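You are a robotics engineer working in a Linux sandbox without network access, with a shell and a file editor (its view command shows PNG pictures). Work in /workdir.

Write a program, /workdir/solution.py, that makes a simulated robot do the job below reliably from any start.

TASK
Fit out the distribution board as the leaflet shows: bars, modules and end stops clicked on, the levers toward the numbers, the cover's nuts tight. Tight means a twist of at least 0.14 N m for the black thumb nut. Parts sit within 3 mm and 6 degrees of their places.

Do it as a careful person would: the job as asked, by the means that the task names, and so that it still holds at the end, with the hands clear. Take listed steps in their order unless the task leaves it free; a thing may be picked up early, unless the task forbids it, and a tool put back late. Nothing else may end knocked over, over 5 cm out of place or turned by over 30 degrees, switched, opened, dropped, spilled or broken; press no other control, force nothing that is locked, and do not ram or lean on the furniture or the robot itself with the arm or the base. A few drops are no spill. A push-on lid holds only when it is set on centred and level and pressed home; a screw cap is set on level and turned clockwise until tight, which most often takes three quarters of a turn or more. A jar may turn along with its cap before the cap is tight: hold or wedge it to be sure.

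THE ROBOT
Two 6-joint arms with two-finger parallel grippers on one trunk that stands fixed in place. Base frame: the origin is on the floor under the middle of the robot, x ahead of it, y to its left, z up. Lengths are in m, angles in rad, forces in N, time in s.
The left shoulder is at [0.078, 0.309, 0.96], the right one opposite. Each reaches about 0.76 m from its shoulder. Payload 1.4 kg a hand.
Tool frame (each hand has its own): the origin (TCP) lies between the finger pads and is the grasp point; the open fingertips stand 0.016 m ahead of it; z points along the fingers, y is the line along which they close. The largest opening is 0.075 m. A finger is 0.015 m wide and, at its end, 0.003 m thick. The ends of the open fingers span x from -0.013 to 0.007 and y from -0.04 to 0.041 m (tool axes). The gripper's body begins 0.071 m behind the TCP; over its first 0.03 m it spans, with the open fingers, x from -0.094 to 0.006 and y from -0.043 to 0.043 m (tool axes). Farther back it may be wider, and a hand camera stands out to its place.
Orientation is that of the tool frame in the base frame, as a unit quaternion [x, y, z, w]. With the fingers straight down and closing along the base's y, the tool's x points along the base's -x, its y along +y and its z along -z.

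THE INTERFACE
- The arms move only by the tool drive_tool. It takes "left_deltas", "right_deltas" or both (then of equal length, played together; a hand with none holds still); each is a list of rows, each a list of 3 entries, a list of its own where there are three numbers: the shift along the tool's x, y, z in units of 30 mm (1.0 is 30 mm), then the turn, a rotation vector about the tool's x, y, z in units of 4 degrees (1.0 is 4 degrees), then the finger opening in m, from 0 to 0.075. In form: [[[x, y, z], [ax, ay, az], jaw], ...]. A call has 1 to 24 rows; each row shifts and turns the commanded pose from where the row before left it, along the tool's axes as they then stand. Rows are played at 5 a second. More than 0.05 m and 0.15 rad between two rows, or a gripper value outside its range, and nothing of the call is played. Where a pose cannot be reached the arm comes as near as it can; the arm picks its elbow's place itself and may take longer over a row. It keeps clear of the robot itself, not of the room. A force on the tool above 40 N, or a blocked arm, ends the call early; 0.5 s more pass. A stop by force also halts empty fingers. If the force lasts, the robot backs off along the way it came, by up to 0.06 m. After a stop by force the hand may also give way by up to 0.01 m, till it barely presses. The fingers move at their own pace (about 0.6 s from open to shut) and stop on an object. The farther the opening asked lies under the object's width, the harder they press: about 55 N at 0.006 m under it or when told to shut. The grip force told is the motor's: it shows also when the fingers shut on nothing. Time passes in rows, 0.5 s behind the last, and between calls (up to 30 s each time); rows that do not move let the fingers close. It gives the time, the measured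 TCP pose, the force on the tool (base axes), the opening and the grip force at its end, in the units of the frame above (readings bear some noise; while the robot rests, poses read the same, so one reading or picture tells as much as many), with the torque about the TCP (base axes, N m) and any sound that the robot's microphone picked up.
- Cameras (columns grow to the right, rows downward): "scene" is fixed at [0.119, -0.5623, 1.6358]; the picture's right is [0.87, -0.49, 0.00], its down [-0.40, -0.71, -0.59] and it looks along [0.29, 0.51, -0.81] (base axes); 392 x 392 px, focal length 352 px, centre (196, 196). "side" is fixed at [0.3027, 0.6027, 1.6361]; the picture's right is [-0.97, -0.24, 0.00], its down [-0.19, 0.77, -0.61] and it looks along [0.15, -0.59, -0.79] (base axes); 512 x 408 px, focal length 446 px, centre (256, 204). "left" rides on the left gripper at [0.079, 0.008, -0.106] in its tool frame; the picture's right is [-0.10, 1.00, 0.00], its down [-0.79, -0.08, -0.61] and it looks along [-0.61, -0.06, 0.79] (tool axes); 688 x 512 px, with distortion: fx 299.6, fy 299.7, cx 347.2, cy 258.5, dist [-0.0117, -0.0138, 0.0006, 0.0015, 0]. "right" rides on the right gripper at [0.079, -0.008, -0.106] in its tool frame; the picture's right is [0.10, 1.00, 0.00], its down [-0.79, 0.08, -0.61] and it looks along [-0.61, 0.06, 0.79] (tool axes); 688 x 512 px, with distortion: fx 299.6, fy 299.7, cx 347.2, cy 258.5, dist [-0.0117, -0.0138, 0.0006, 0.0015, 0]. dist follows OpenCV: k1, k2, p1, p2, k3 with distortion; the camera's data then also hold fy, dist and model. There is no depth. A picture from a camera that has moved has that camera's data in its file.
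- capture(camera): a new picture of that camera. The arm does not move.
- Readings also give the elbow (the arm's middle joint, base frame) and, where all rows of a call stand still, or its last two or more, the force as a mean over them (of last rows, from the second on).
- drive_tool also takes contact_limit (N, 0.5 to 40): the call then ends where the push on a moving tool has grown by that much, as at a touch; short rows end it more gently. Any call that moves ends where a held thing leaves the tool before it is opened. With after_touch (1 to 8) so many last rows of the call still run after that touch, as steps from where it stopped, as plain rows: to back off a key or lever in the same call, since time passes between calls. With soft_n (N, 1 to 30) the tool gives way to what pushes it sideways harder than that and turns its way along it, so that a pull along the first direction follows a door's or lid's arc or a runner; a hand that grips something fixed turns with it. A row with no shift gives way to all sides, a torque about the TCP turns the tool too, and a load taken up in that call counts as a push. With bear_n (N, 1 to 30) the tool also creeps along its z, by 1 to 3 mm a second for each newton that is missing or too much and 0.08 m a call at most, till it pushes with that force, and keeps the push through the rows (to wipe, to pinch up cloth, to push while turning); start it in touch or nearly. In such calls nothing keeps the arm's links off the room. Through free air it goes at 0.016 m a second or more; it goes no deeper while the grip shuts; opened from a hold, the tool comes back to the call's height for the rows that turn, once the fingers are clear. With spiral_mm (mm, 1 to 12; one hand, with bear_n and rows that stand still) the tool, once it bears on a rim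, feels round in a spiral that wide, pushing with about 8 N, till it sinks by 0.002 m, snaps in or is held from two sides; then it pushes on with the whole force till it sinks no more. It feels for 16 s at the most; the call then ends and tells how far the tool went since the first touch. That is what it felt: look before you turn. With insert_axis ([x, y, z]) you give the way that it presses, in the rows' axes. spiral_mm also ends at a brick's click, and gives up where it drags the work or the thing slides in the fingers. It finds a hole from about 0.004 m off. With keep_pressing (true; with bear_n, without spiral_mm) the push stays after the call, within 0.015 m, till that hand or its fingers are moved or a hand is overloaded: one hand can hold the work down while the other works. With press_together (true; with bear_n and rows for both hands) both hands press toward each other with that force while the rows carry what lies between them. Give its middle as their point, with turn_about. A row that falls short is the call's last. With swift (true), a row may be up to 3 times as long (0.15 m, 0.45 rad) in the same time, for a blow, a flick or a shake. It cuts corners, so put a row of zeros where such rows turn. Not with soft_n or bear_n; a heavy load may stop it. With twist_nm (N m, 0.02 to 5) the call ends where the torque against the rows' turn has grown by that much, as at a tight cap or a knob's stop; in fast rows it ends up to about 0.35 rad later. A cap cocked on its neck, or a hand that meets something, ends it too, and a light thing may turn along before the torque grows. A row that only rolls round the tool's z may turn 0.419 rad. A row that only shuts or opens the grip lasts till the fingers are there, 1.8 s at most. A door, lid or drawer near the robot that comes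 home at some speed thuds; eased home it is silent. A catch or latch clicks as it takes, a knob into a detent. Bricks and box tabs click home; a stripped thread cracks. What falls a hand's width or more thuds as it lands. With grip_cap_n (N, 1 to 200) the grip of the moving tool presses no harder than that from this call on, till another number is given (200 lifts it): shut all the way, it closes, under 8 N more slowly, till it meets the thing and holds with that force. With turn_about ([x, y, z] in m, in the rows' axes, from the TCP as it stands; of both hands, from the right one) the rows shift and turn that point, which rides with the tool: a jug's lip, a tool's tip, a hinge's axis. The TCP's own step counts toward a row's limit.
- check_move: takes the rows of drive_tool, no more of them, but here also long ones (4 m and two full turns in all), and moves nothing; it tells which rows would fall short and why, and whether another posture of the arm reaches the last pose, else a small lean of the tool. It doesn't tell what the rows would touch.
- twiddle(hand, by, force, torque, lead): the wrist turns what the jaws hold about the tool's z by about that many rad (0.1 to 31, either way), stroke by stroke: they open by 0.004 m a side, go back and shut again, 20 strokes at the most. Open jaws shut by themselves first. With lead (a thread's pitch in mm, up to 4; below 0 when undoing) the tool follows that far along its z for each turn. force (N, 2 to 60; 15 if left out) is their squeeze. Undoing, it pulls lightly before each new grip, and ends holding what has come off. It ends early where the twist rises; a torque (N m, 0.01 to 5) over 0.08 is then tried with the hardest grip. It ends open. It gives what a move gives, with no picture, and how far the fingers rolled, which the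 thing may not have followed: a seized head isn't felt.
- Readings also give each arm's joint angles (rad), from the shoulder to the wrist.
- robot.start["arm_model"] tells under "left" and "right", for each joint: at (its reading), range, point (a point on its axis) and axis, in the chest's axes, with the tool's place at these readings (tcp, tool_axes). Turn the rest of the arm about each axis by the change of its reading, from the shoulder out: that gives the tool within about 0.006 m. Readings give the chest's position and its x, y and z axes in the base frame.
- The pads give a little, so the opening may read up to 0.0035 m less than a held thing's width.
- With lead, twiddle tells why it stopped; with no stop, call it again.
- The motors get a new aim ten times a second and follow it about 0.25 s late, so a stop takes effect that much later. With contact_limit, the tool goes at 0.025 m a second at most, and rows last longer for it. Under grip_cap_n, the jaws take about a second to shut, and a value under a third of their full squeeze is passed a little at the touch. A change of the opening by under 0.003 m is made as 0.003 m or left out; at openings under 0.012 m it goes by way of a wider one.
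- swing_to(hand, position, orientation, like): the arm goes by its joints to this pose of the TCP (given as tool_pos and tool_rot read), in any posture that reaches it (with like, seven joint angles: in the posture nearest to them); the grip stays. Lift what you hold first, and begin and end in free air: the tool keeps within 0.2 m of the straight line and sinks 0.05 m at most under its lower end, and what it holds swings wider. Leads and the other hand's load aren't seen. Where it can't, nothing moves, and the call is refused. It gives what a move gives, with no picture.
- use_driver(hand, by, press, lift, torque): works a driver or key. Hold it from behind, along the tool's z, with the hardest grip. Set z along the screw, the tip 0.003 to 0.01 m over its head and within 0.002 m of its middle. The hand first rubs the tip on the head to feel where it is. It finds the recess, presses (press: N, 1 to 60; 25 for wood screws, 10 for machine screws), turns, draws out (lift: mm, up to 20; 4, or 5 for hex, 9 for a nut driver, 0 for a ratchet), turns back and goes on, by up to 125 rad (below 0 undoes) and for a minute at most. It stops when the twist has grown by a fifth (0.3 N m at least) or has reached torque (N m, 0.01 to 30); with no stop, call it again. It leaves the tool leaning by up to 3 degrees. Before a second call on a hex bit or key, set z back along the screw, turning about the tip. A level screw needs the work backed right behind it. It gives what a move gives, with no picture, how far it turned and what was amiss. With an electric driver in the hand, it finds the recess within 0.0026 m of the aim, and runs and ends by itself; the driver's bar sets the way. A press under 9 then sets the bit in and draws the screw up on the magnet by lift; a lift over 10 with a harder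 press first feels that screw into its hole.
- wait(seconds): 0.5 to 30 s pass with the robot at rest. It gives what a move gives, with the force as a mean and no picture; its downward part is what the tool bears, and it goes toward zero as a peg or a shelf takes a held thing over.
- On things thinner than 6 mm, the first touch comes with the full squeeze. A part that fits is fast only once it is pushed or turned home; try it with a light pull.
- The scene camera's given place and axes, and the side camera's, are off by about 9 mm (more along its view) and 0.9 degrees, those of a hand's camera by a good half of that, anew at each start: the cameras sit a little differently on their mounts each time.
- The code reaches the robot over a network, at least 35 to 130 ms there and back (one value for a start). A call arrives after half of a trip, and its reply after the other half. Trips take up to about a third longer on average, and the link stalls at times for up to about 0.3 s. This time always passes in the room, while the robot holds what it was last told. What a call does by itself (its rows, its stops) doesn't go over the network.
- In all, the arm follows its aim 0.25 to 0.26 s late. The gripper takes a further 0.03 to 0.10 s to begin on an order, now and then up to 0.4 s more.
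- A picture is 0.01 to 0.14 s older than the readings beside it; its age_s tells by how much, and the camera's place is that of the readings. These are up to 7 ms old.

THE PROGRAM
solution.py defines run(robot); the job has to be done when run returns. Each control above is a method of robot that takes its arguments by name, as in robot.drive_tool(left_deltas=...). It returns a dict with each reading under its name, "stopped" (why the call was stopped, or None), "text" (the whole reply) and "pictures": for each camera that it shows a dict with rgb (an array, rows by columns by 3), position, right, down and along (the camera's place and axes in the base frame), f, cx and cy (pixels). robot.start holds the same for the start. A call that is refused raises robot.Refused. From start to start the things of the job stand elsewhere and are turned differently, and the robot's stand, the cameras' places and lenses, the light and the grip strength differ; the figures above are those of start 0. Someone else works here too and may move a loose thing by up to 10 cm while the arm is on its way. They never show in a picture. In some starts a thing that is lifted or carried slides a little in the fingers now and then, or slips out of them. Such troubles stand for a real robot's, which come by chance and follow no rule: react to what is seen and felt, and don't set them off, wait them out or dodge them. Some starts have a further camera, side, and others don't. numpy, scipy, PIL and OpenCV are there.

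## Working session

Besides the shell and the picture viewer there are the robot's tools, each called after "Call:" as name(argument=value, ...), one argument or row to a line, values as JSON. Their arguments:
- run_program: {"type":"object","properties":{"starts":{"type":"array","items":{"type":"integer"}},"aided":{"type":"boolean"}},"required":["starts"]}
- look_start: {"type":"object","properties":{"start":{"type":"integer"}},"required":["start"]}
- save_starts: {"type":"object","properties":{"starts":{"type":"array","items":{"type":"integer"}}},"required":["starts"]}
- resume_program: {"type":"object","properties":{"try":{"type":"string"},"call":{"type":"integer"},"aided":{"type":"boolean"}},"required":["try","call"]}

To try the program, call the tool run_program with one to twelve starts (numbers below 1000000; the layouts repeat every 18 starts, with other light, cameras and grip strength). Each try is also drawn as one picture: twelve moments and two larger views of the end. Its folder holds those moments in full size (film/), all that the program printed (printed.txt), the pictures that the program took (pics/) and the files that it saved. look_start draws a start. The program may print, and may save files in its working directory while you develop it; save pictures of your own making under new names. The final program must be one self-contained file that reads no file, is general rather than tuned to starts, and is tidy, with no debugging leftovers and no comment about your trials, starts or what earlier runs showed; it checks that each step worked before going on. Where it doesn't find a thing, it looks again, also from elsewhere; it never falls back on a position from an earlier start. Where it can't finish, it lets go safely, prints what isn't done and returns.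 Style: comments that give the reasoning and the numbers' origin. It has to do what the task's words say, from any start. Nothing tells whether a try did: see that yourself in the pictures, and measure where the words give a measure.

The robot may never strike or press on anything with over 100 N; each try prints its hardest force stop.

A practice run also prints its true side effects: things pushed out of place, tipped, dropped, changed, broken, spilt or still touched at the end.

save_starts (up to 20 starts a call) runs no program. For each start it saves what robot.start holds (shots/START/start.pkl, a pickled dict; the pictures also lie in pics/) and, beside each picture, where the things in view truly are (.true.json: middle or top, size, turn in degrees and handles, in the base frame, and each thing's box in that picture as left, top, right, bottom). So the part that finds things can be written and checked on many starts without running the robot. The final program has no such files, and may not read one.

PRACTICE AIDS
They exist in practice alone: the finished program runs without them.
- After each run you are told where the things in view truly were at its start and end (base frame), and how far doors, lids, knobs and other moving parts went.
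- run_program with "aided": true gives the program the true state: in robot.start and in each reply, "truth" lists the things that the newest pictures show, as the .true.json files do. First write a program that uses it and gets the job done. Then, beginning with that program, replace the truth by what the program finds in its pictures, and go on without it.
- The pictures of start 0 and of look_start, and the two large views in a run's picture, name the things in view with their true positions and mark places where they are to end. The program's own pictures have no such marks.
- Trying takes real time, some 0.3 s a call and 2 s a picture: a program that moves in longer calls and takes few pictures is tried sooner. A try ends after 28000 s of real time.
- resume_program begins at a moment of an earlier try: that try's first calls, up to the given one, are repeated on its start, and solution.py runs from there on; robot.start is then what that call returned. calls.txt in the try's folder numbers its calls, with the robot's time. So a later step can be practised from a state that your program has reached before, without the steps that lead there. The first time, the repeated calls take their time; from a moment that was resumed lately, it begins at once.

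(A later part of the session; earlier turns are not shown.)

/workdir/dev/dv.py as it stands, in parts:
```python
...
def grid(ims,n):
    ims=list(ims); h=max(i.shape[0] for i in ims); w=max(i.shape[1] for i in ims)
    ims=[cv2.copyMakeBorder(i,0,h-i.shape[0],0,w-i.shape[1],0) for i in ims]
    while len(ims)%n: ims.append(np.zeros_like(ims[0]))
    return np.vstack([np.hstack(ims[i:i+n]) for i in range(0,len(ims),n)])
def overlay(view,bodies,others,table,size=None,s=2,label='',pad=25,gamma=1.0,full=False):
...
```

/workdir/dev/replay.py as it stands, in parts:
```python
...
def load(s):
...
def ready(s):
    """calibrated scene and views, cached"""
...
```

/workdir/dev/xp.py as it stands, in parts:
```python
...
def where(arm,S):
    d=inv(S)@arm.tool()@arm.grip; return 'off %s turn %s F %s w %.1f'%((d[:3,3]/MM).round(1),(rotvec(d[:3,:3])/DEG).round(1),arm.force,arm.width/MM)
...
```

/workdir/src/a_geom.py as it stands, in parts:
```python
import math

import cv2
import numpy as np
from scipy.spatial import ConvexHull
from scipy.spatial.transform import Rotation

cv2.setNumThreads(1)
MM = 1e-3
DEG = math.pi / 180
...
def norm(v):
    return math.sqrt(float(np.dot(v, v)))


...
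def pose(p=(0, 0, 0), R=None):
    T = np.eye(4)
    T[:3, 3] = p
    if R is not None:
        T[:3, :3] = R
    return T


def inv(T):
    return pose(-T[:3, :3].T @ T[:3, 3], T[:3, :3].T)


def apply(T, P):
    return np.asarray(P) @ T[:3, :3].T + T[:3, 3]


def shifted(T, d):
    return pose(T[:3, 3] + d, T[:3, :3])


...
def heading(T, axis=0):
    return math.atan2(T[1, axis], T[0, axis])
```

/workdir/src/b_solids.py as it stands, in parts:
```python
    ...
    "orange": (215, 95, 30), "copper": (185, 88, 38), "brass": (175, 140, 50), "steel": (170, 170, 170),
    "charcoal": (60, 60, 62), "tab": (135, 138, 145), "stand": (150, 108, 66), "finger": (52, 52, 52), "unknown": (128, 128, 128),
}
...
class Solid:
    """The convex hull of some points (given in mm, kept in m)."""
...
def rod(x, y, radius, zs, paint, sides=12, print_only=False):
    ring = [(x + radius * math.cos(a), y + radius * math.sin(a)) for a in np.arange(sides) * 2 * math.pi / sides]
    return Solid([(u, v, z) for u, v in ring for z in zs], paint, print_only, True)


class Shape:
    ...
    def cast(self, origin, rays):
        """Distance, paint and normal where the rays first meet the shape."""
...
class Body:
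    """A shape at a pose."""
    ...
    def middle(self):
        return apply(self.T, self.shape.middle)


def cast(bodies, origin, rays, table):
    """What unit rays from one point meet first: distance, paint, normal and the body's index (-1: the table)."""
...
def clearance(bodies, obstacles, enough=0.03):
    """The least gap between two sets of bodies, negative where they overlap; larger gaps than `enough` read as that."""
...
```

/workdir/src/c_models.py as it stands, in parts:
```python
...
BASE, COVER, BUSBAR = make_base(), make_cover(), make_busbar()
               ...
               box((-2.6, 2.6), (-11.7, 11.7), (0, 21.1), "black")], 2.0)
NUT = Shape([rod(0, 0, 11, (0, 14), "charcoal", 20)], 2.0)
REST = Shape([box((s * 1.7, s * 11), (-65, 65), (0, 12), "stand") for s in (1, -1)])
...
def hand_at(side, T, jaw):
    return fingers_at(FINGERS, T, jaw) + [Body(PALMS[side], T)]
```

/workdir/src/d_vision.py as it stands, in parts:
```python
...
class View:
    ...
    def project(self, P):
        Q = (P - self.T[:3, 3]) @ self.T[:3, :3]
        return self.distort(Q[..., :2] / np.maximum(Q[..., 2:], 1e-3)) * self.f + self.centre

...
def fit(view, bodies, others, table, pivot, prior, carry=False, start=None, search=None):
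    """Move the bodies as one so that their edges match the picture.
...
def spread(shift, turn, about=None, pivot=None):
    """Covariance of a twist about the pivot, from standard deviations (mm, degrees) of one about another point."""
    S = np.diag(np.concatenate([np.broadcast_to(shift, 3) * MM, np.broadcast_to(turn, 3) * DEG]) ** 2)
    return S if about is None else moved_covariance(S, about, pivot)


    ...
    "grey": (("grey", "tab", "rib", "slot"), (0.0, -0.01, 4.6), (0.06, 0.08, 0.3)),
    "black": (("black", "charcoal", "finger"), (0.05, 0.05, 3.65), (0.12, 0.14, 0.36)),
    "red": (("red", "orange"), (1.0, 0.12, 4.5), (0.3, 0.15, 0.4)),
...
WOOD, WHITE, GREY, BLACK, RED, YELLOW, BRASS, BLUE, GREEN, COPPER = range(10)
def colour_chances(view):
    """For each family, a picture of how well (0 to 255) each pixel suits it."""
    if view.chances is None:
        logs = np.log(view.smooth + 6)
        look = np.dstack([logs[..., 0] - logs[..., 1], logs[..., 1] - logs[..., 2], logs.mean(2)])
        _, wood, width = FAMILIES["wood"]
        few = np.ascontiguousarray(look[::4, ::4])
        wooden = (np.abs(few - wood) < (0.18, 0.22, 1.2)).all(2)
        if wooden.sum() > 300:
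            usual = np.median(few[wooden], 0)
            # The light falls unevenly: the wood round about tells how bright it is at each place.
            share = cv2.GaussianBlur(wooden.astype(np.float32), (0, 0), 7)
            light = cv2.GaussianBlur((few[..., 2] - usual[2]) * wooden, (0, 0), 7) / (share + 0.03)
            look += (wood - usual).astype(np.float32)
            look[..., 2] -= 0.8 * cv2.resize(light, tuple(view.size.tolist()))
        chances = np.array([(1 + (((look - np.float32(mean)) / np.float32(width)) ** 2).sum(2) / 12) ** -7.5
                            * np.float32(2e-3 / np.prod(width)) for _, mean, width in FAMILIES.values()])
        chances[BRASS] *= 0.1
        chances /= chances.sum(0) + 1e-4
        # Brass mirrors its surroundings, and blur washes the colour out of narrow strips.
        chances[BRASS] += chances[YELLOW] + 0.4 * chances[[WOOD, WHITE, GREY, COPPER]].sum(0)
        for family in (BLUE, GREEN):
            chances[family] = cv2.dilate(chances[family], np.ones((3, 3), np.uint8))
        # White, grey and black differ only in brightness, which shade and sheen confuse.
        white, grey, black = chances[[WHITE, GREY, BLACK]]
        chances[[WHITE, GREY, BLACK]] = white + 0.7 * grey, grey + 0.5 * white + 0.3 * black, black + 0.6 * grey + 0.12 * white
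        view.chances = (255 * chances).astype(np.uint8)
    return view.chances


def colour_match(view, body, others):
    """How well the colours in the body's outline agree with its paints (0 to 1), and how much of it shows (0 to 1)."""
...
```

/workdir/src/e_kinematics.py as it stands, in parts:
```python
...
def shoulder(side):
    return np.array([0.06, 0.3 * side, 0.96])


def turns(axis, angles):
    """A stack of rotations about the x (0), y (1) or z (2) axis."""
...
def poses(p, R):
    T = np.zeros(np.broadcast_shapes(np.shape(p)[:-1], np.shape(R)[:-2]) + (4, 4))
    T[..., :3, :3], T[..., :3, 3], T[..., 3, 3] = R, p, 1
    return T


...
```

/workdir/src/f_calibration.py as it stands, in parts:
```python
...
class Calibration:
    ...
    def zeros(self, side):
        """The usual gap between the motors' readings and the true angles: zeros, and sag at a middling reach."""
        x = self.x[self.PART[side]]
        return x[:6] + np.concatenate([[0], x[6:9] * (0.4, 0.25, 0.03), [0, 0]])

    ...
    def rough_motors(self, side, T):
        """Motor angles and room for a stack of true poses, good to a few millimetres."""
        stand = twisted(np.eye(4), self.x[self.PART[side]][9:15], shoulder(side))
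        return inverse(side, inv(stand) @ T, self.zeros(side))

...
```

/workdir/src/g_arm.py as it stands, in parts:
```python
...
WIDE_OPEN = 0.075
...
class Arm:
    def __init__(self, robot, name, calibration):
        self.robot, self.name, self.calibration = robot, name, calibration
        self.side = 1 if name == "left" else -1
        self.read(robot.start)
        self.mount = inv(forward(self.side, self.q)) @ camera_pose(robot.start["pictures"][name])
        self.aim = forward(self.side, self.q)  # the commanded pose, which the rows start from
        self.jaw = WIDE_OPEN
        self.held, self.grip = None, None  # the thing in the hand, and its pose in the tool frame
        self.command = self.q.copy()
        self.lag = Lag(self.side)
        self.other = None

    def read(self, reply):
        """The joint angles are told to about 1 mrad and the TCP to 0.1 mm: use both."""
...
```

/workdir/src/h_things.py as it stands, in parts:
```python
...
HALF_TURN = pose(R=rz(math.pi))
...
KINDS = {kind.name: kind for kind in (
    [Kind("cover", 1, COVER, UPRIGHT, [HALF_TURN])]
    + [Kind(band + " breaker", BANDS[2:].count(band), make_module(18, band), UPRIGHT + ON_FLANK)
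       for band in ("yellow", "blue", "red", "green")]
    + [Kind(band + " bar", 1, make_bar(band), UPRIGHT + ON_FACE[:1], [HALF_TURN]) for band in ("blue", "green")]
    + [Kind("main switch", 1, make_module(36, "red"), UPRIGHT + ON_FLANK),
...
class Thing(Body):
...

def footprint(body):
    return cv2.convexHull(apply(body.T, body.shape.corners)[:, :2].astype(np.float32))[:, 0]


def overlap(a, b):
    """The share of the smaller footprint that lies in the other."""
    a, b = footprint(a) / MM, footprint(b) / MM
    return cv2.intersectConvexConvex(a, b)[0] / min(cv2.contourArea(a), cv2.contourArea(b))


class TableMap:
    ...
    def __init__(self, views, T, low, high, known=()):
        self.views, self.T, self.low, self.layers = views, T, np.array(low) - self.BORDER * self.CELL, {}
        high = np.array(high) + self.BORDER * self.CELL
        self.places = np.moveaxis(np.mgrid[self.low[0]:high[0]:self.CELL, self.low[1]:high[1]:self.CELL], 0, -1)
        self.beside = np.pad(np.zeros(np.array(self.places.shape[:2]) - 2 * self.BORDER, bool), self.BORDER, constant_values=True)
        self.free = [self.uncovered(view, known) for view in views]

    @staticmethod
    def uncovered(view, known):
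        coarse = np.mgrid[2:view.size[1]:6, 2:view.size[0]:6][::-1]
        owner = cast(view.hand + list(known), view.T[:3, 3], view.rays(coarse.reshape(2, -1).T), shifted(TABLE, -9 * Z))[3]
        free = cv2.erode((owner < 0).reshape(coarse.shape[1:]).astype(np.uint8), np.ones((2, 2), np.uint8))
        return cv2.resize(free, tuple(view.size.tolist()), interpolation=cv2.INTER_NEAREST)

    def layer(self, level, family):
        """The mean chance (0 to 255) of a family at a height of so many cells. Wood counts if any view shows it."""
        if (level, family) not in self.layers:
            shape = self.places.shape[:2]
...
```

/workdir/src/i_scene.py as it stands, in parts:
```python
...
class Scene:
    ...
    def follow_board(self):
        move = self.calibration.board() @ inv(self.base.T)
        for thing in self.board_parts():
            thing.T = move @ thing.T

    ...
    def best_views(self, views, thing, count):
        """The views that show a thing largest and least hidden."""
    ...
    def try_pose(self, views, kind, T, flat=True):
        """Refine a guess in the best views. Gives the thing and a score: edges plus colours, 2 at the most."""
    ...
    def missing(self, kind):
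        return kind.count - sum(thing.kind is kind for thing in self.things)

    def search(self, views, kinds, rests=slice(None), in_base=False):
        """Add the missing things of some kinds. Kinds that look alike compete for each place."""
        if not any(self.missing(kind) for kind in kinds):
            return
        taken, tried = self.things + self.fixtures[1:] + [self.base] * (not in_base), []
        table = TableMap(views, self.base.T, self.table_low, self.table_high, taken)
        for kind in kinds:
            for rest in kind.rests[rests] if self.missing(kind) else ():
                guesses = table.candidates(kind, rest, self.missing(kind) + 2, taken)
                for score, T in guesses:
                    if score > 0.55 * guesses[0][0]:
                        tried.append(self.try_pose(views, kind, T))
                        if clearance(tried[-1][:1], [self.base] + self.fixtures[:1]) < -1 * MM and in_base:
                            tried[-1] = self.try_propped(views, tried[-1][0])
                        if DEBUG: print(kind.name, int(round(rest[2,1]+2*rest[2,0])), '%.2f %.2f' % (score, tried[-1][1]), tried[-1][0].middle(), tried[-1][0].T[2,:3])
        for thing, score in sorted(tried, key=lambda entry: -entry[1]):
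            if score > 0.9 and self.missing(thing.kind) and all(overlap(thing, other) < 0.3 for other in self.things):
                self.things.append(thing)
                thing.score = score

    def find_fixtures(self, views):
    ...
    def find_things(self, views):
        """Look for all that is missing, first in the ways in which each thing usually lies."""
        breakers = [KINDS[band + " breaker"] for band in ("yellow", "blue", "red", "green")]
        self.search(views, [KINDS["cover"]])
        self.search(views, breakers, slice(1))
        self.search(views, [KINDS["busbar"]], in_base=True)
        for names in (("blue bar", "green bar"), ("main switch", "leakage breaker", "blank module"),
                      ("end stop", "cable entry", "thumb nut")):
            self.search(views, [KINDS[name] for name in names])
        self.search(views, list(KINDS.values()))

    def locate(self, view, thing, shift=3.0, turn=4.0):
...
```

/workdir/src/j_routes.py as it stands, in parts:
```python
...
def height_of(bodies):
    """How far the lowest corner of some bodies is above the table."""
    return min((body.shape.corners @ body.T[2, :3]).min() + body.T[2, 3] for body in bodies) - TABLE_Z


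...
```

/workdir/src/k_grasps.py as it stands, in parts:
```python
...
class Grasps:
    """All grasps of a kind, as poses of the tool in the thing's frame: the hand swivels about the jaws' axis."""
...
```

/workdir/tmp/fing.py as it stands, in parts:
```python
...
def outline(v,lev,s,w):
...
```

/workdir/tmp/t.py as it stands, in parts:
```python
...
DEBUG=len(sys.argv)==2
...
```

View /workdir/tmp/a.png

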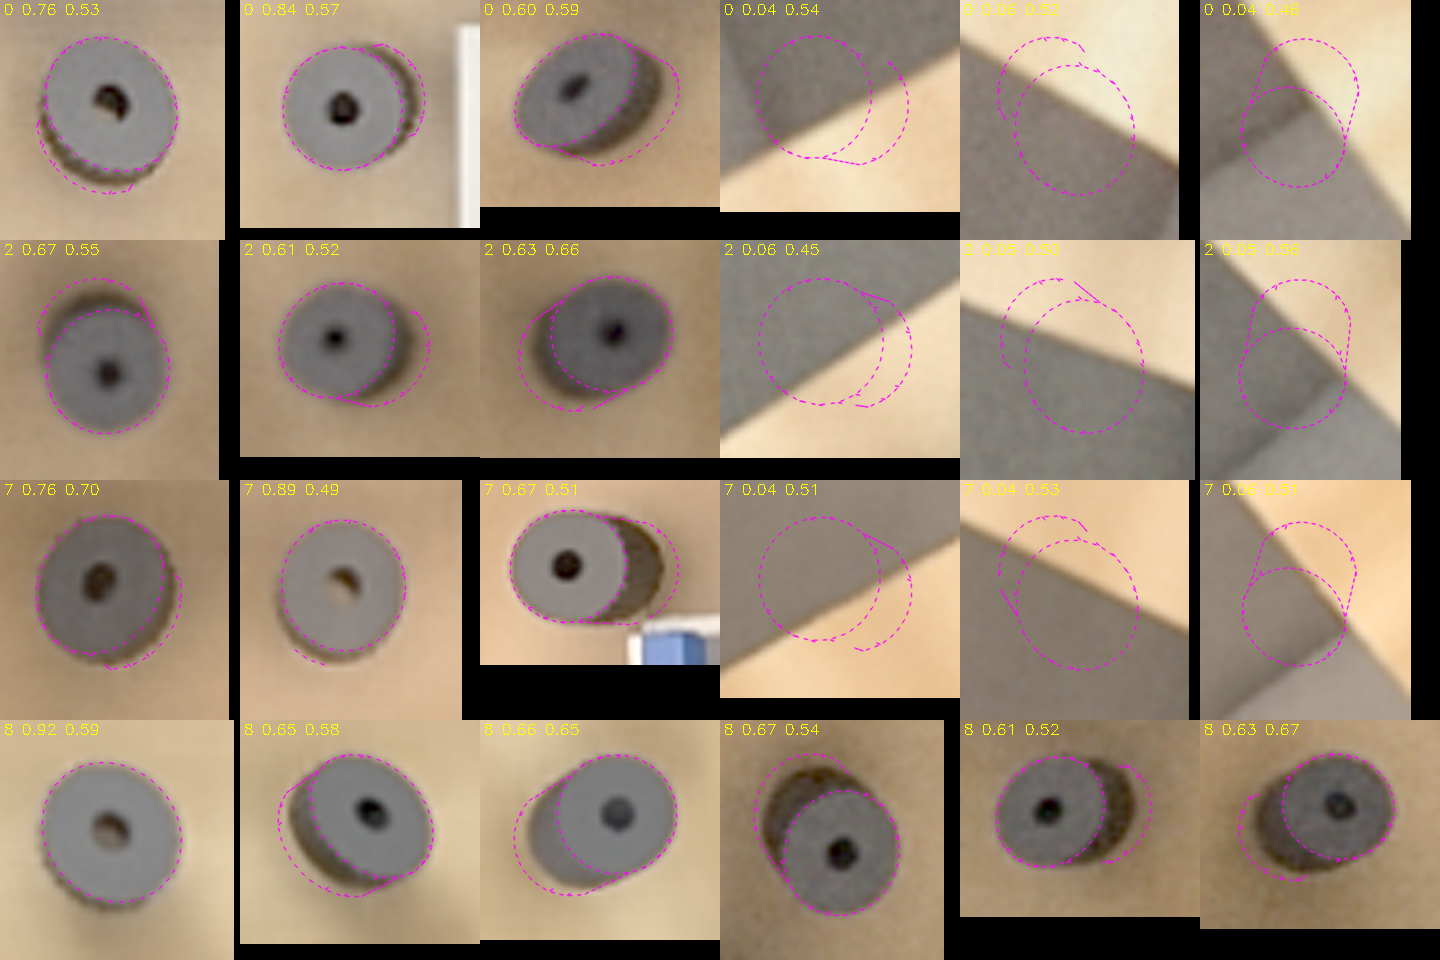

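```bash
cd /workdir; python - <<'EOF'
p='src/c_models.py'; s=open(p).read()
s=s.replace('NUT = Shape([rod(0, 0, 11, (0, 14), "charcoal", 20)], 2.0)','''NUT = Shape([rod(0, 0, 11, (4, 13.7), "charcoal", 20), rod(0, 0, 6, (0, 4), "charcoal"),
             rod(0, 0, 2.5, (13.69, 13.72), "hole", 10, True)], 2.0)''')
open(p,'w').write(s)
p='src/b_solids.py'; s=open(p).read()
s=s.replace('"charcoal": (60, 60, 62),','"charcoal": (66, 66, 68), "hole": (20, 18, 16),')
open(p,'w').write(s)
p='src/d_vision.py'; s=open(p).read()
s=s.replace('''    "black": (("black", "charcoal", "finger"), (0.05, 0.05, 3.65), (0.12, 0.14, 0.36)),''','''    "black": (("black", "charcoal", "hole", "finger"), (0.05, 0.05, 3.75), (0.12, 0.14, 0.38)),''')
open(p,'w').write(s)
p='src/h_things.py'; s=open(p).read()
s=s.replace('''        self.free = [self.uncovered(view, known) for view in views]

    @staticmethod
    def uncovered(view, known):
        coarse = np.mgrid[2:view.size[1]:6, 2:view.size[0]:6][::-1]
        owner = cast(view.hand + list(known), view.T[:3, 3], view.rays(coarse.reshape(2, -1).T), shifted(TABLE, -9 * Z))[3]
        free = cv2.erode((owner < 0).reshape(coarse.shape[1:]).astype(np.uint8), np.ones((2, 2), np.uint8))
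''','''        self.free = [self.uncovered(view, known) for view in views]

    def uncovered(self, view, known):
        coarse = np.mgrid[2:view.size[1]:6, 2:view.size[0]:6][::-1]
        eye, rays = view.T[:3, 3], view.rays(coarse.reshape(2, -1).T)
        owner = cast(view.hand + list(known), eye, rays, shifted(TABLE, -9 * Z))[3]
        # The floor would pass for a dark thing, so beyond the table's edge only plain white counts.
        cell = (apply(inv(self.T), eye + rays * cast([], eye, rays, TABLE)[0][:, None])[:, :2] - self.low) / self.CELL
        on_table = ((cell > self.BORDER) & (cell < np.array(self.beside.shape) - self.BORDER)).all(1)
        free = (owner < 0) & (on_table | (colour_chances(view)[WHITE, coarse[1], coarse[0]].ravel() > 235))
        free = cv2.erode(free.reshape(coarse.shape[1:]).astype(np.uint8), np.ones((2, 2), np.uint8))
''')
s=s.replace('''def footprint(body):''','''def look_alikes(thing):
    """Other kinds and poses that would fill nearly the same outline."""
    shape = thing.shape
    if shape is BUSBAR:  # its pins repeat every 18 mm
        return [(thing.kind, thing.T @ pose((0, y * MM, 0))) for y in (-18, 18)]
    if shape.high[2] > 0.072:  # a module with a lever: the other way round, or with another colour
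        return [(kind, thing.T @ turn) for kind in KINDS.values() for turn in (np.eye(4), HALF_TURN)
                if np.allclose(kind.shape.high, shape.high) and (kind is not thing.kind or turn is HALF_TURN)]
    return []


def footprint(body):''')
open(p,'w').write(s)
p='src/i_scene.py'; s=open(p).read()
s=s.replace('def search(self, views, kinds, rests=slice(None), in_base=False):','def search(self, views, kinds, rests=slice(None), in_base=False, enough=1.2):')
s=s.replace('''            if score > 0.9 and self.missing(thing.kind) and all(overlap(thing, other) < 0.3 for other in self.things):
                self.things.append(thing)
                thing.score = score
''','''            if score > enough and self.missing(thing.kind) and all(overlap(thing, other) < 0.3 for other in self.things):
                self.things.append(thing)
                thing.score = score
                self.reconsider(views, thing)

    def agreement(self, views, body, others):
        """How well edges and colours agree with a body that is already in place, 2 at the most."""
        scores = [fit(view, [body], others, TABLE, body.middle(), spread(1.0, 0.5)).score + colour_match(view, body, others)[0]
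                  for view in views]
        return sum(scores) / max(len(scores), 1)

    def reconsider(self, views, thing):
        """Change a thing for a look-alike that suits the views better. Gives whether it changed."""
        views, others = self.best_views(views, thing, 6), self.others(thing)
        best, change = self.agreement(views, thing, others) + 0.03, None
        for kind, T in look_alikes(thing):
            if kind is thing.kind or self.missing(kind) or any(t.kind is kind and not t.fitted for t in self.things):
                score = self.agreement(views, Body(kind.shape, T), others)
                if score > best:
                    best, change = score, (kind, T)
        if change:
            if DEBUG: print('   reconsidered', thing.kind.name, change[0].name, best)
            kind, thing.T = change
            if kind is not thing.kind and not self.missing(kind):
                twin = next(t for t in self.things if t.kind is kind and not t.fitted)
                twin.kind, twin.shape = thing.kind, thing.shape
            thing.kind, thing.shape = kind, kind.shape
        return bool(change)
''')
s=s.replace('''        self.search(views, [KINDS["busbar"]], in_base=True)
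''','''        self.search(views, [KINDS["busbar"]], in_base=True, enough=1.0)
''')
s=s.replace('''        self.search(views, list(KINDS.values()))
''','''        self.search(views, list(KINDS.values()), enough=1.05)
''')
open(p,'w').write(s)
p='tmp/t.py'; s=open(p).read()
s=s.replace("    bb=[x","""    print('   flips',[(x['name'],x['yaw']) for x,k in zip(tr,j) if x['tilt']==0 and 'band' in x['name'] and math.cos(heading(sc.things[k].T)-(x['yaw']+90)*DEG)<.9]) if any(x['tilt']==0 and 'band' in x['name'] and math.cos(heading(sc.things[k].T)-(x['yaw']+90)*DEG)<.9 for x,k in zip(tr,j)) else 0
    wide=[x for x in sc.things if x.kind.name in('main switch','leakage breaker')]
    cv2.imwrite(f'tmp/wide{s}.png',grid([cv2.copyMakeBorder(i,0,160-i.shape[0],0,180-i.shape[1],0) for w in wide for i in [overlay(v,[w],sc.others(w),TABLE,size=(179,159),pad=8,label='%d %s'%(s,w.kind.name[:4])) for v in sc.best_views(views,w,2)]],4))
    bb=[x""")
open(p,'w').write(s)
EOF
(python tmp/t.py 0 1 2 3 4 5 6 7 8 > tmp/o1 2>&1 & python tmp/t.py 9 10 11 12 13 14 15 16 17 > tmp/o2 2>&1; wait); cat tmp/o1 tmp/o2 | grep -v 'scale 1.00. \[\]'
```

```text
0 47s bubar_:1.20 MISSING [] [-0.204 -0.38 ] [-135.161    1.386]
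1 43s bubar_:1.25 grbar:1.33 MISSING [] [-0.206 -0.378] [-134.939   -1.101]
2 47s bubar_:1.34 MISSING [] [-0.204 -0.38 ] [-134.894    0.722]
3 41s leker_:1.34 MISSING [] [-0.208 -0.38 ] [-134.628   -1.1  ]
4 45s reker:1.33 bubar_:1.08 MISSING [] [-0.204 -0.378] [-134.617   -0.152]
5 39s bubar_:1.32 MISSING [] [-0.204 -0.38 ] [-135.03    1.22]
6 49s bubar_:1.24 thnut:1.19 MISSING [] [-0.204 -0.38 ] [-135.058   -0.973]
7 46s bubar:1.23 MISSING [] [-0.206 -0.38 ] [-135.074    1.116]
8 68s bubar_:1.32 MISSING [] [-0.204 -0.38 ] [-135.102    1.256]
9 55s bubar_:1.18 MISSING [] [-0.204 -0.38 ] [-134.829    0.789]
10 46s bubar:1.20 MISSING [] [-0.204 -0.38 ] [-134.782    0.138]
11 55s bubar:1.28 blbar:1.16 MISSING [] [-0.204 -0.38 ] [-135.175    1.211]
12 51s bubar:1.26 grbar:1.32 MISSING [] [-0.204 -0.38 ] [-134.874    0.808]
13 40s bubar_:1.17 MISSING [] [-0.204 -0.38 ] [-135.276    1.155]
14 43s  MISSING [] [-0.204 -0.38 ] [-135.105    0.814]
15 46s  MISSING [] [-0.206 -0.38 ] [-136.668    1.103]
16 63s bubar:1.20 MISSING ['blue bar'] [-0.204 -0.38 ] [-134.949    0.918]
17 49s bubar_:1.31 MISSING [] [-0.204 -0.38 ] [-135.228    1.276]
```

```bash
cd /workdir; cat > tmp/e4.py <<'EOF'
exec(open('dev/replay.py').read())
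ims=[]
for s,name,xy,yaw in ((11,'blue bar',(.306,.127),-90),(16,'blue bar',(.326,.185),102)):
    sc,views=ready(s); k=KINDS[name]
    t,score=max([sc.try_pose(views,k,pose((*xy,TABLE_Z),rz(a*DEG))@k.rests[0]) for a in (0,12,-12)],key=lambda e:e[1]); print(s,name,score,t.middle())
    for v in sc.best_views(views,t,3):
        f=fit(v,[t],[],TABLE,t.middle(),spread(1,.3)); print('  ',f.score,colour_match(v,Body(t.shape,f.move@t.T),[]))
        uv=v.project(apply(t.T,t.shape.corners)); x0,y0=np.maximum(uv.min(0)-8,0).astype(int); x1,y1=(uv.max(0)+8).astype(int); c=colour_chances(v)
        im=np.hstack([v.rgb[y0:y1,x0:x1,::-1],np.dstack([c[BLUE],c[GREY],c[BRASS]])[y0:y1,x0:x1]]); ims.append(cv2.resize(im,None,fx=2.2,fy=2.2,interpolation=cv2.INTER_NEAREST))
cv2.imwrite('tmp/a.png',grid(ims,3))
cv2.imwrite('tmp/b.png',grid([cv2.imread(f'tmp/wide{s}.png') for s in range(18)],2))
EOF
python tmp/e4.py
```

```text
11 blue bar 1.1682223832409757 [0.306 0.127 0.751]
   0.6993092712615541 (0.3927660701129902, np.float64(1.0))
   0.4601389008253788 (0.4515064607494275, np.float64(1.0))
   0.7606031146097315 (0.7290127530838467, np.float64(1.0))
16 blue bar 1.041000240053134 [0.326 0.185 0.751]
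   0.5055205887257591 (0.5943379622255527, np.float64(1.0))
   0.4815583209203011 (0.3504780782648838, np.float64(1.0))
   0.5307640687543936 (0.6813859460508606, np.float64(0.8108552631578947))
```

View /workdir/tmp/a.png

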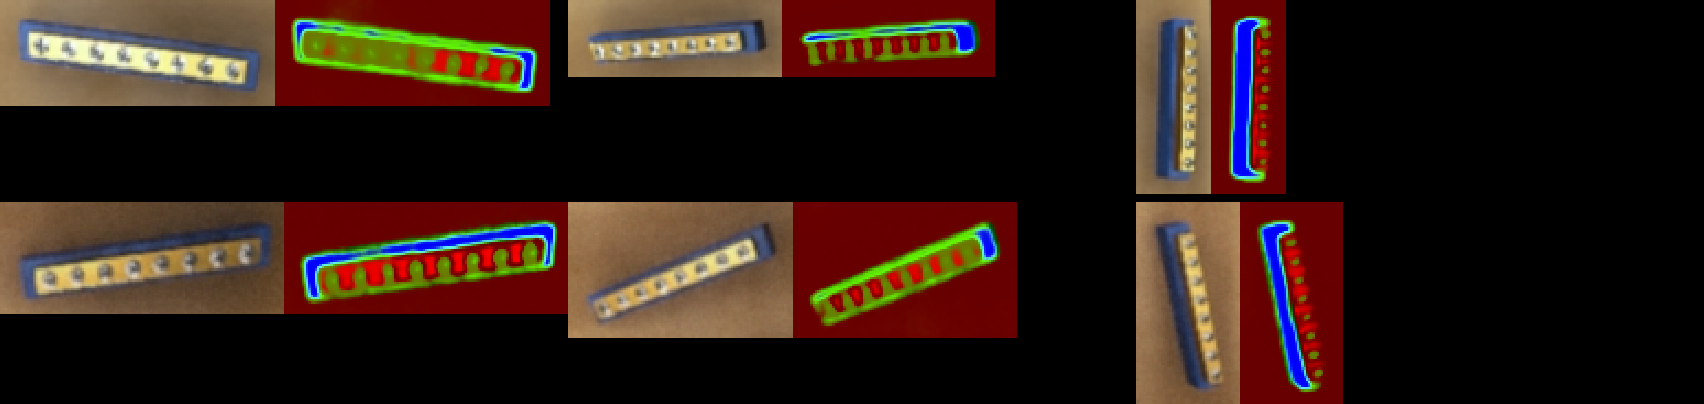

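View /workdir/tmp/b.png

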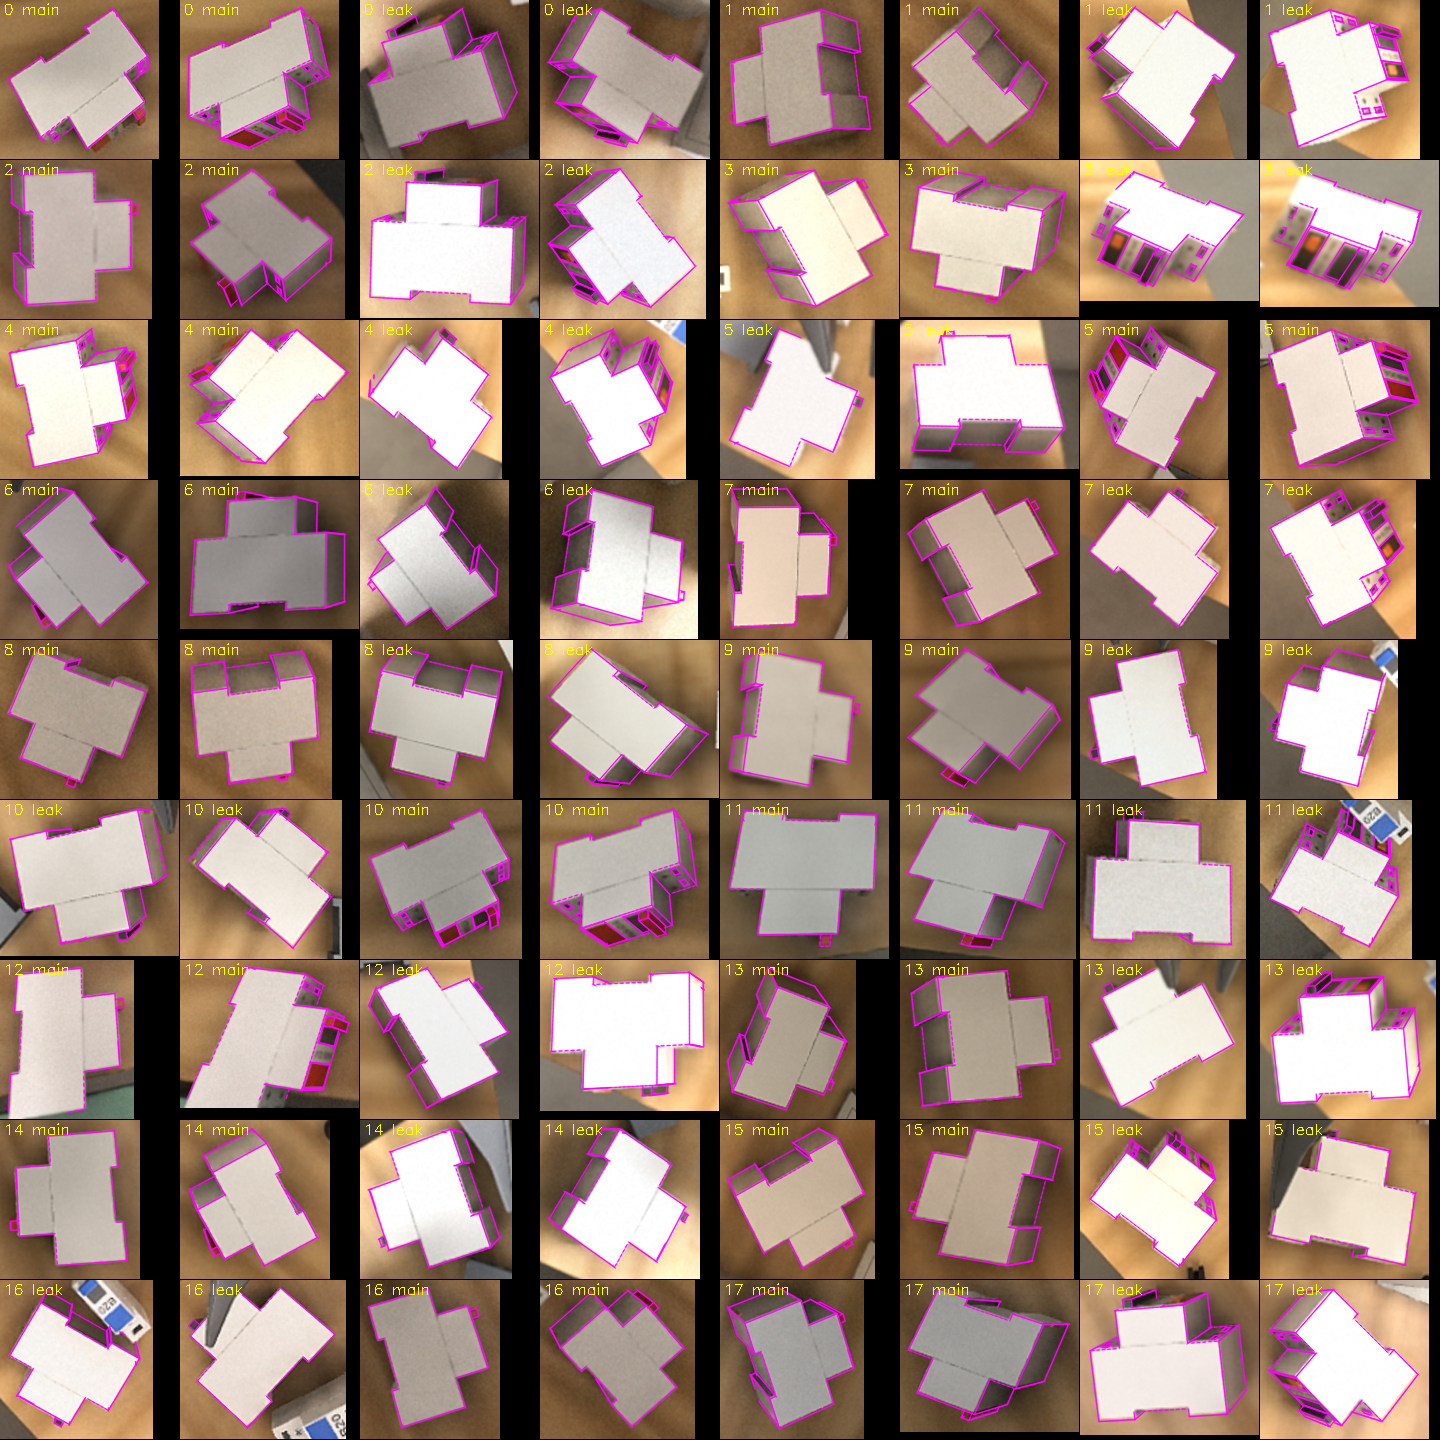

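```bash
cd /workdir; sed -i 's/chances\[YELLOW\] + 0.4 \* chances/chances[YELLOW] + 0.65 * chances/' src/d_vision.py
sed -i 's/self.search(views, list(KINDS.values()), enough=1.05)/self.search(views, list(KINDS.values()), enough=1.0)/' src/i_scene.py
cat > src/l_plan.py <<'EOF'


# ---------------------------------------------------------------------------
# Planning a thing's way to its seat. A thing may lie on its side, or where
# only one arm reaches, so it may have to be set down or handed over on the way.
# ---------------------------------------------------------------------------
JAW_ROOM = 12 * MM  # how much wider than the thing the jaws are when they come and go
RELEASE_ROOM = 6 * MM  # the same in the board, where there is less space
SET_DOWN_COST, HAND_OVER_COST = 1.0, 1.2
MEETING = np.array([0.38, 0.0, TABLE_Z + 0.2])  # where the hands meet: high enough to clear the board with either


def hand_spheres(tools, widths):
    """A few balls (centres, radii) round each of a stack of hands, for a quick test of two hands against each other."""
    finger = np.array([(0, 3, 10, 5), (-7, 4, -3, 11), (-12, 6, -20, 17), (-20, 10, -40, 24)])
    body = [(x, y, -75, 36) for x in (-20, -70) for y in (-20, 20)] + [(-44, 0, -130, 45), (-44, 0, -185, 50), (85, 0, -120, 38)]
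    balls = np.vstack([finger, finger * (1, -1, 1, 1), body]) * MM
    centres = balls[:, :3] + widths[:, None, None] / 2 * np.outer([1] * 4 + [-1] * 4 + [0] * len(body), Y)
    return np.einsum("nij,nkj->nki", tools[:, :3, :3], centres) + tools[:, None, :3, 3], balls[:, 3]


class Planner:
    """Shortest chains over holds (an arm with a grasp). Reach is tested for all at once, room only where it matters."""

    def __init__(self, scene, thing, doubt=0.0, without=()):
        self.scene, self.thing, self.arms = scene, thing, scene.arms
        self.obstacles = [other for other in scene.others(thing) if other not in without]
        self.holder = next((arm for arm in self.arms if arm.held is thing), None)
        grasps = Grasps.of(thing.kind)
        self.G, self.width, cost = grasps.T, grasps.width, grasps.cost
        if self.holder:
            self.G, self.width = np.vstack([self.G, [inv(self.holder.grip)]]), np.append(self.width, self.holder.holding)
            cost = np.append(cost, 0.0)
        self.count = len(self.G)
        # After a failure some noise in the costs makes the next plan differ from the last.
        self.cost = np.tile(cost, 2) + doubt * np.random.default_rng().random(2 * self.count)
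        if self.holder:
            self.cost[[self.count - 1, -1]] = np.inf

    def arm(self, hold):
        return self.arms[hold // self.count]

    def hand(self, hold, T, room=0.0, back=0.0):
        g = hold % self.count
        return hand_at(self.arm(hold).side, T @ self.G[g] @ pose(-back * Z), min(self.width[g] + room, WIDE_OPEN))

    def reach(self, T, tilt_cost, way_out, chosen=None):
        """The cost of each hold with the thing at each of a stack of poses. The hand has to get away by `way_out`
        too: straight up, or if that is negative back along its fingers."""
        chosen = np.arange(self.count) if chosen is None else chosen
        tools = T[None] @ self.G[chosen, None]
        away = tools.copy()
        away[..., :3, 3] += way_out * (Z if way_out > 0 else tools[..., :3, 2])
        costs = np.full((2, self.count, len(T)), np.inf, np.float32)
        for cost, arm in zip(costs, self.arms):
            room = np.minimum(*(arm.calibration.rough_motors(arm.side, poses_)[1] for poses_ in (tools, away)))
            tilt = np.arccos(np.clip(-tools[..., 2, 2], -1, 1))
            cost[chosen] = np.where(room > 0.06, tilt_cost * tilt ** 2 + 4 * np.maximum(0, 0.45 - room) ** 2, np.inf)
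            if way_out < 0:  # each wrist stays on its own side, and above the things on the table
                wrist = tools[..., :3, 3] + tools[..., :3, :3] @ WRIST
                cost[chosen] += np.where((arm.side * (wrist[..., 1] - MEETING[1]) > 0.06) & (wrist[..., 2] > MEETING[2]), 0, np.inf)
        return costs.reshape(2 * self.count, len(T))

    def crowding(self, hold, T, room, least):
        """A cost for the hand's nearness to other things; infinite under the least gap."""
        hand = self.hand(hold, T, room)
        if height_of(hand) < 0.8 * MM or height_of(hand[2:]) < 4 * MM:
            return np.inf
        free = clearance(hand, self.obstacles, 10 * MM)
        return np.inf if free < least else 0.5 * (1 - free / (10 * MM)) ** 2

    def starts(self):
        if self.holder:
            return np.where(np.arange(2 * self.count) == (self.arms.index(self.holder) + 1) * self.count - 1, 0.0, np.inf)
        cost = self.cost + self.reach(self.thing.T[None], 0.3, 0.04)[:, 0]
        for hold in np.nonzero(np.isfinite(cost))[0]:
            cost[hold] += self.crowding(hold, self.thing.T, JAW_ROOM, 2 * MM)
        return cost

    def finishes(self, seat):
        """The cost of fitting the thing with each hold, and which of its like poses that is for."""
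        targets = np.array([seat @ turn for turn in self.thing.kind.same])
        cost = self.reach(targets, 1.2, 0.04)
        if self.thing.shape is NUT:  # the wrist can only turn it about the fingers' axis
            cost[np.tile(self.G[:, 2, 2] > -0.99, 2)] = np.inf
        for hold, k in zip(*np.nonzero(np.isfinite(cost))):
            # The jaws' pads give by a millimetre, so a finger that laps onto a neighbour's face would catch on it.
            least = (0.3 if hold % self.count == self.count - 1 and self.holder else 1.5) * MM
            cost[hold, k] += 0.5 * self.crowding(hold, targets[k], -2 * MM, least) + 0.5 * self.crowding(hold, targets[k], RELEASE_ROOM, least)
        return cost.min(1), targets[cost.argmin(1)]

    def free_places(self, count=24):
        """Spots on the bare table, spread out, with the distance from each to the nearest thing."""
        scene, board = self.scene, self.scene.base.T
        low, high = scene.table_low + 0.05, np.minimum(scene.table_high - 0.05, (0.2, 0.5))
        spots = np.mgrid[low[0]:high[0]:0.015, low[1]:high[1]:0.015].reshape(2, -1).T
        spots = apply(board, np.column_stack([spots, np.zeros(len(spots))]))
        outlines = [footprint(body) for body in self.obstacles]
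        free = np.array([min(-cv2.pointPolygonTest(outline, (x, y), True) for outline in outlines) for x, y, _ in spots])
        near = np.minimum(*(np.linalg.norm((spots - shoulder(side))[:, :2], axis=1) for side in (1, -1)))
        worth = np.where((free > 0.025) & (near < 0.56), np.minimum(free, 0.08) - 0.05 * np.abs(spots[:, 1]), -1)
        places = []
        while len(places) < count and worth.max() > -1:
            k = worth.argmax()
            places.append((spots[k], free[k]))
            worth[np.linalg.norm(spots - spots[k], axis=1) < 0.045] = -1
        return places

    def set_downs(self):
        """Poses on the table, and the cost of each hold at each."""
        kind, places, targets, costs = self.thing.kind, self.free_places(), [], []
        yaws = turns(2, np.arange(0, 360, 30) * DEG)
        for rest in kind.rests[kind.shape is BUSBAR:]:  # the busbar cannot stand on its pins
            above = [g for g in range(self.count) if height_of(self.hand(g, shifted(rest, TABLE_Z * Z), JAW_ROOM)) > 0.8 * MM]
            for spot, free in places if above else ():
                stack = poses(spot, yaws) @ rest
                stack = stack[[clearance([Body(kind.shape, T)], self.obstacles, 0.012) >= 0.012 for T in stack]]
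                targets += list(stack)
                costs.append(self.reach(stack, 0.3, 0.04, np.array(above)) + np.float32(3 * max(0, 0.07 - free)))
        return targets, np.hstack(costs + [np.full((2 * self.count, 1), np.inf, np.float32)])

    def hand_overs(self):
        """For each pair of a left and a right grasp, the cost of holding the thing with both, and its pose then."""
        targets = poses(MEETING, Rotation.random(400, random_state=0).as_matrix()) @ pose(-self.thing.shape.middle)
        left, right = np.split(np.hstack([self.reach(part, 0.1, -0.04) for part in np.split(targets, 8)]), 2)
        centres, radii = hand_spheres(self.G, self.width + JAW_ROOM / 2)
        costs, best = np.full((self.count, self.count), np.inf, np.float32), np.zeros((self.count, self.count), int)
        for g in range(self.count):
            free = (cdist(centres[g], centres.reshape(-1, 3)).reshape(len(radii), self.count, -1) - radii).min(2)
            free = (free - radii[:, None]).min(0)
            both = left[g] + right[free > 0]
            costs[g, free > 0] = both.min(1) + 0.3 * np.maximum(0, 1 - free[free > 0] / 0.015)
            best[g, free > 0] = both.argmin(1)
        return costs, best, targets

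    def hands_fit(self, a, b):
        """Whether each of two hands can come and go along its fingers while the other holds the thing."""
        here = np.eye(4)
        return all(clearance(self.hand(moving, here, JAW_ROOM, back), self.hand(still, here), 5 * MM) > 4 * MM
                   and clearance(self.hand(moving, here, JAW_ROOM, back), [Body(self.thing.shape, here)], 3 * MM) > 2 * MM
                   for moving, still in ((a, b), (b, a)) for back in (0, 0.015, 0.035))

    def step(self, verb, hold, T):
        return Step(verb, self.arm(hold), T, self.G[hold % self.count], self.width[hold % self.count])

    def plan(self, seat, park=False):
        """The cheapest steps to the seat and their cost. To park the thing, they begin by setting it down."""
        start, n = self.starts(), self.count
        finish, seats = self.finishes(seat)
        if not (np.isfinite(start).any() and np.isfinite(finish).any()):
            return [], np.inf
        first = [] if self.holder else ["pick"]
        hold = (start + finish).argmin()
        if start[hold] + finish[hold] < start.min() + finish.min() + SET_DOWN_COST and not park:
            return [self.step(verb, hold, self.thing.T) for verb in first] + [self.step("fit", hold, seats[hold])], (start + finish)[hold]
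        places, on_table = self.set_downs()
        pairs, best, meetings = self.hand_overs()
        checked = set()
        for _ in range(600):
            # Costs after 0, 1, 2 and 3 changes of hold, with the way each was reached.
            levels, ways = [start], []
            for level in range(3):
                have = np.nonzero(np.isfinite(levels[-1]))[0]
                if not len(have) or (level == 2 and np.isfinite(levels[2] + finish).any()):
                    break
                put = levels[-1][have, None] + on_table[have]
                taken = on_table + put.min(0) + np.float32(SET_DOWN_COST)
                given = np.vstack([pairs + levels[-1][n:], pairs.T + levels[-1][:n]]) + np.float32(HAND_OVER_COST)
                if park and level == 0:
                    given[:] = np.inf
                place, giver = taken.argmin(1), given.argmin(1) + n * (np.arange(2 * n) < n)
                by_table = taken.min(1) <= given.min(1)
                ways.append((np.where(by_table, have[put.argmin(0)][place], giver), np.where(by_table, place, -1)))
                levels.append(np.minimum(taken.min(1), given.min(1)) + self.cost)
            totals = np.array(levels) + finish
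            totals[:int(park)] = np.inf
            level, hold = np.unravel_index(totals.argmin(), totals.shape)
            total, steps, sound = totals[level, hold], [self.step("fit", hold, seats[hold])], True
            if not np.isfinite(total):
                break
            for before, place in ways[:level][::-1]:
                before, place = before[hold], place[hold]
                if place >= 0:
                    steps = [self.step("set down", before, places[place]), self.step("pick", hold, places[place])] + steps
                    for key in {(before, place), (hold, place)} - checked:
                        checked.add(key)
                        extra = self.crowding(key[0], places[place], JAW_ROOM, 5 * MM)
                        on_table[key] += extra
                        sound &= extra < 0.05
                else:
                    pair = min(before, hold), max(before, hold) - n
                    steps = [self.step("offer", before, meetings[best[pair]]), self.step("take", hold, meetings[best[pair]])] + steps
                    if not self.hands_fit(before, hold):
                        pairs[pair], sound = np.inf, False
                hold = before
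            if sound:
                if DEBUG: print('   plan iterations', _)
                return [self.step(verb, hold, self.thing.T) for verb in first] + steps, total
        return [], np.inf


Step = namedtuple("Step", "verb arm T grasp width")
EOF
python - <<'EOF'
p='/workdir/src/a_geom.py'; s=open(p).read()
s=s.replace('import math\n','import math\nfrom collections import namedtuple\n').replace('from scipy.spatial import ConvexHull\n','from scipy.spatial import ConvexHull\nfrom scipy.spatial.distance import cdist\n')
open(p,'w').write(s)
p='/workdir/src/g_arm.py'; s=open(p).read()
s=s.replace('''        self.held, self.grip = None, None  # the thing in the hand, and its pose in the tool frame
''','''        self.held, self.grip, self.holding = None, None, 0.0  # the thing in the hand, its pose in the tool frame, its width
''')
open(p,'w').write(s)
EOF
cat > src/m_seats.py <<'EOF'


# The leaflet's steps in their order: what goes where (mm, in the board's frame).
SEATS = ([("blue bar", (61, 62, 12.4)), ("green bar", (61, -62, 12.4)), ("cable entry", (-78, 60, 3.5)), ("cable entry", (-78, -60, 3.5)),
          ("main switch", (0, 90, FOOT)), ("leakage breaker", (0, 54, FOOT))]
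         + [(band + " breaker", (0, 27 - 18 * k, FOOT)) for k, band in enumerate(BANDS[2:])]
         + [("blank module", (0, -99, FOOT)), ("end stop", (0, 115, FOOT)), ("end stop", (0, -115, FOOT)),
            ("busbar", (-36.5, -27, FOOT + 46 - 7.4)), ("cover", (0, 0, WALL_TOP)),
            ("thumb nut", (0, STUD_Y, 68)), ("thumb nut", (0, -STUD_Y, 68))])
EOF
cat > tmp/p.py <<'EOF'
exec(open('dev/replay.py').read())
def layout(s):
    sc,views=load(s); sc.calibration.x,sc.calibration.P,sc.calibration.seen_at,Ts=pickle.load(open(f'tmp/cal{s}.pkl','rb')); sc.follow_board()
    lay=pickle.load(open(f'tmp/layout{s}.pkl','rb'))
    for n,T,flat in lay[:-1]: sc.things.append(Thing(KINDS[n],sc.base.T@T)); sc.things[-1].flat=flat
    sc.table_low=np.array([-.205,-.38]); sc.table_high=np.array([.38,.6])
    sc.fixtures=[Body(REST,sc.base.T@pose((-.135,0,0))),Body(Shape([Solid([(x,dy,z) for x,z in((297,0),(405,310),(480,0)) for dy in(-240,240)],'unknown')],8),sc.base.T)]
    return sc
def show(steps):
    return ' '.join('%s%s%d/%d'%(x.verb[:2],x.arm.name[0].upper(),round(np.degrees(np.arccos(np.clip(-(x.T@x.grasp)[2,2],-1,1)))),round(x.width/MM)) for x in steps)
if __name__=='__main__':
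  DEBUG=len(sys.argv)==2
  for s in map(int,sys.argv[1:]):
    sc=layout(s); out=[]; t0=time.time()
    bb=[t for t in sc.things if t.kind.name=='busbar'][0]
    if overlap(bb,sc.base)>0.5:
        steps,c=Planner(sc,bb).plan(sc.base.T@pose((-.0365,-.027,.0446)),park=True); out.append('park: %s %.1f'%(show(steps),c))
        if steps: bb.T=steps[1].T
        else: sc.things.remove(bb)
    for name,p in SEATS:
        S=sc.base.T@pose(np.array(p)*MM); t1=time.time()
        c=[t for t in sc.things if t.kind.name==name and not t.fitted]
        if not c: out.append(name+' absent'); continue
        t=min(c,key=lambda t:-np.sign(p[1])*t.middle()[1] if 'breaker' not in name else -t.middle()[1])
        P=Planner(sc,t); steps,c=P.plan(S)
        txt='%s: %s %.1f'%(name[:2]+name[-3:],show(steps),c)
        if not steps: txt+=' FAIL start %d finish %d at %s'%(np.isfinite(P.starts()).sum(),np.isfinite(P.finishes(S)[0]).sum(),t.middle()[:2])
        if DEBUG: print(txt,'%.1fs'%(time.time()-t1))
        if not steps or len(steps)>2 or c>1: out.append(txt)
        t.T=S; t.fitted=True
    print(s,'%.0fs'%(time.time()-t0),' | '.join(out),flush=True)
EOF
python tmp/p.py 0
```

```text
blbar:  inf FAIL start 4 finish 0 at [0.533 0.263] 1.0s
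   plan iterations 0
grbar: piR20/21 ofR23/21 taL54/12 seL40/12 piR20/12 fiR20/12 3.1 1.8s
catry: piL10/14 fiL10/14 0.1 0.5s
catry: piR10/14 fiR10/14 0.3 0.6s
   plan iterations 1
match: piL40/45 seL50/45 piL10/45 fiL10/45 1.6 1.1s
leker:  inf FAIL start 0 finish 14 at [ 0.711 -0.27 ] 0.5s
   plan iterations 0
yeker: piL20/18 seL20/18 piR40/45 fiR40/45 2.3 1.0s
blker: piR40/45 fiR40/45 1.0 0.4s
blker: piR40/45 fiR40/45 1.0 0.4s
   plan iterations 0
reker: piL20/45 seL20/45 piR10/45 fiR10/45 1.9 1.1s
   plan iterations 0
grker: piL30/45 seL30/45 piR10/45 fiR10/45 1.8 1.0s
reker: piR10/45 fiR10/45 0.6 0.6s
grker: piR10/45 fiR10/45 0.5 0.5s
blule: piR50/45 fiR40/45 1.1 0.9s
entop:  inf FAIL start 0 finish 20 at [0.695 0.202] 3.1s
entop:  inf FAIL start 0 finish 20 at [ 0.7   -0.369] 3.3s
   plan iterations 1
bubar: piL0/20 ofL67/20 taR29/6 fiR10/6 2.2 2.4s
cover:  inf FAIL start 0 finish 34 at [ 0.675 -0.044] 0.6s
   plan iterations 1
thnut: piR10/22 seR10/22 piL0/22 fiL0/22 1.4 1.9s
   plan iterations 0
thnut: piR30/22 seR30/22 piR0/22 fiR0/22 1.4 1.4s
0 24s blbar:  inf FAIL start 4 finish 0 at [0.533 0.263] | grbar: piR20/21 ofR23/21 taL54/12 seL40/12 piR20/12 fiR20/12 3.1 | match: piL40/45 seL50/45 piL10/45 fiL10/45 1.6 | leker:  inf FAIL start 0 finish 14 at [ 0.711 -0.27 ] | yeker: piL20/18 seL20/18 piR40/45 fiR40/45 2.3 | blker: piR40/45 fiR40/45 1.0 | reker: piL20/45 seL20/45 piR10/45 fiR10/45 1.9 | grker: piL30/45 seL30/45 piR10/45 fiR10/45 1.8 | blule: piR50/45 fiR40/45 1.1 | entop:  inf FAIL start 0 finish 20 at [0.695 0.202] | entop:  inf FAIL start 0 finish 20 at [ 0.7   -0.369] | bubar: piL0/20 ofL67/20 taR29/6 fiR10/6 2.2 | cover:  inf FAIL start 0 finish 34 at [ 0.675 -0.044] | thnut: piR10/22 seR10/22 piL0/22 fiL0/22 1.4 | thnut: piR30/22 seR30/22 piR0/22 fiR0/22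 1.4
```

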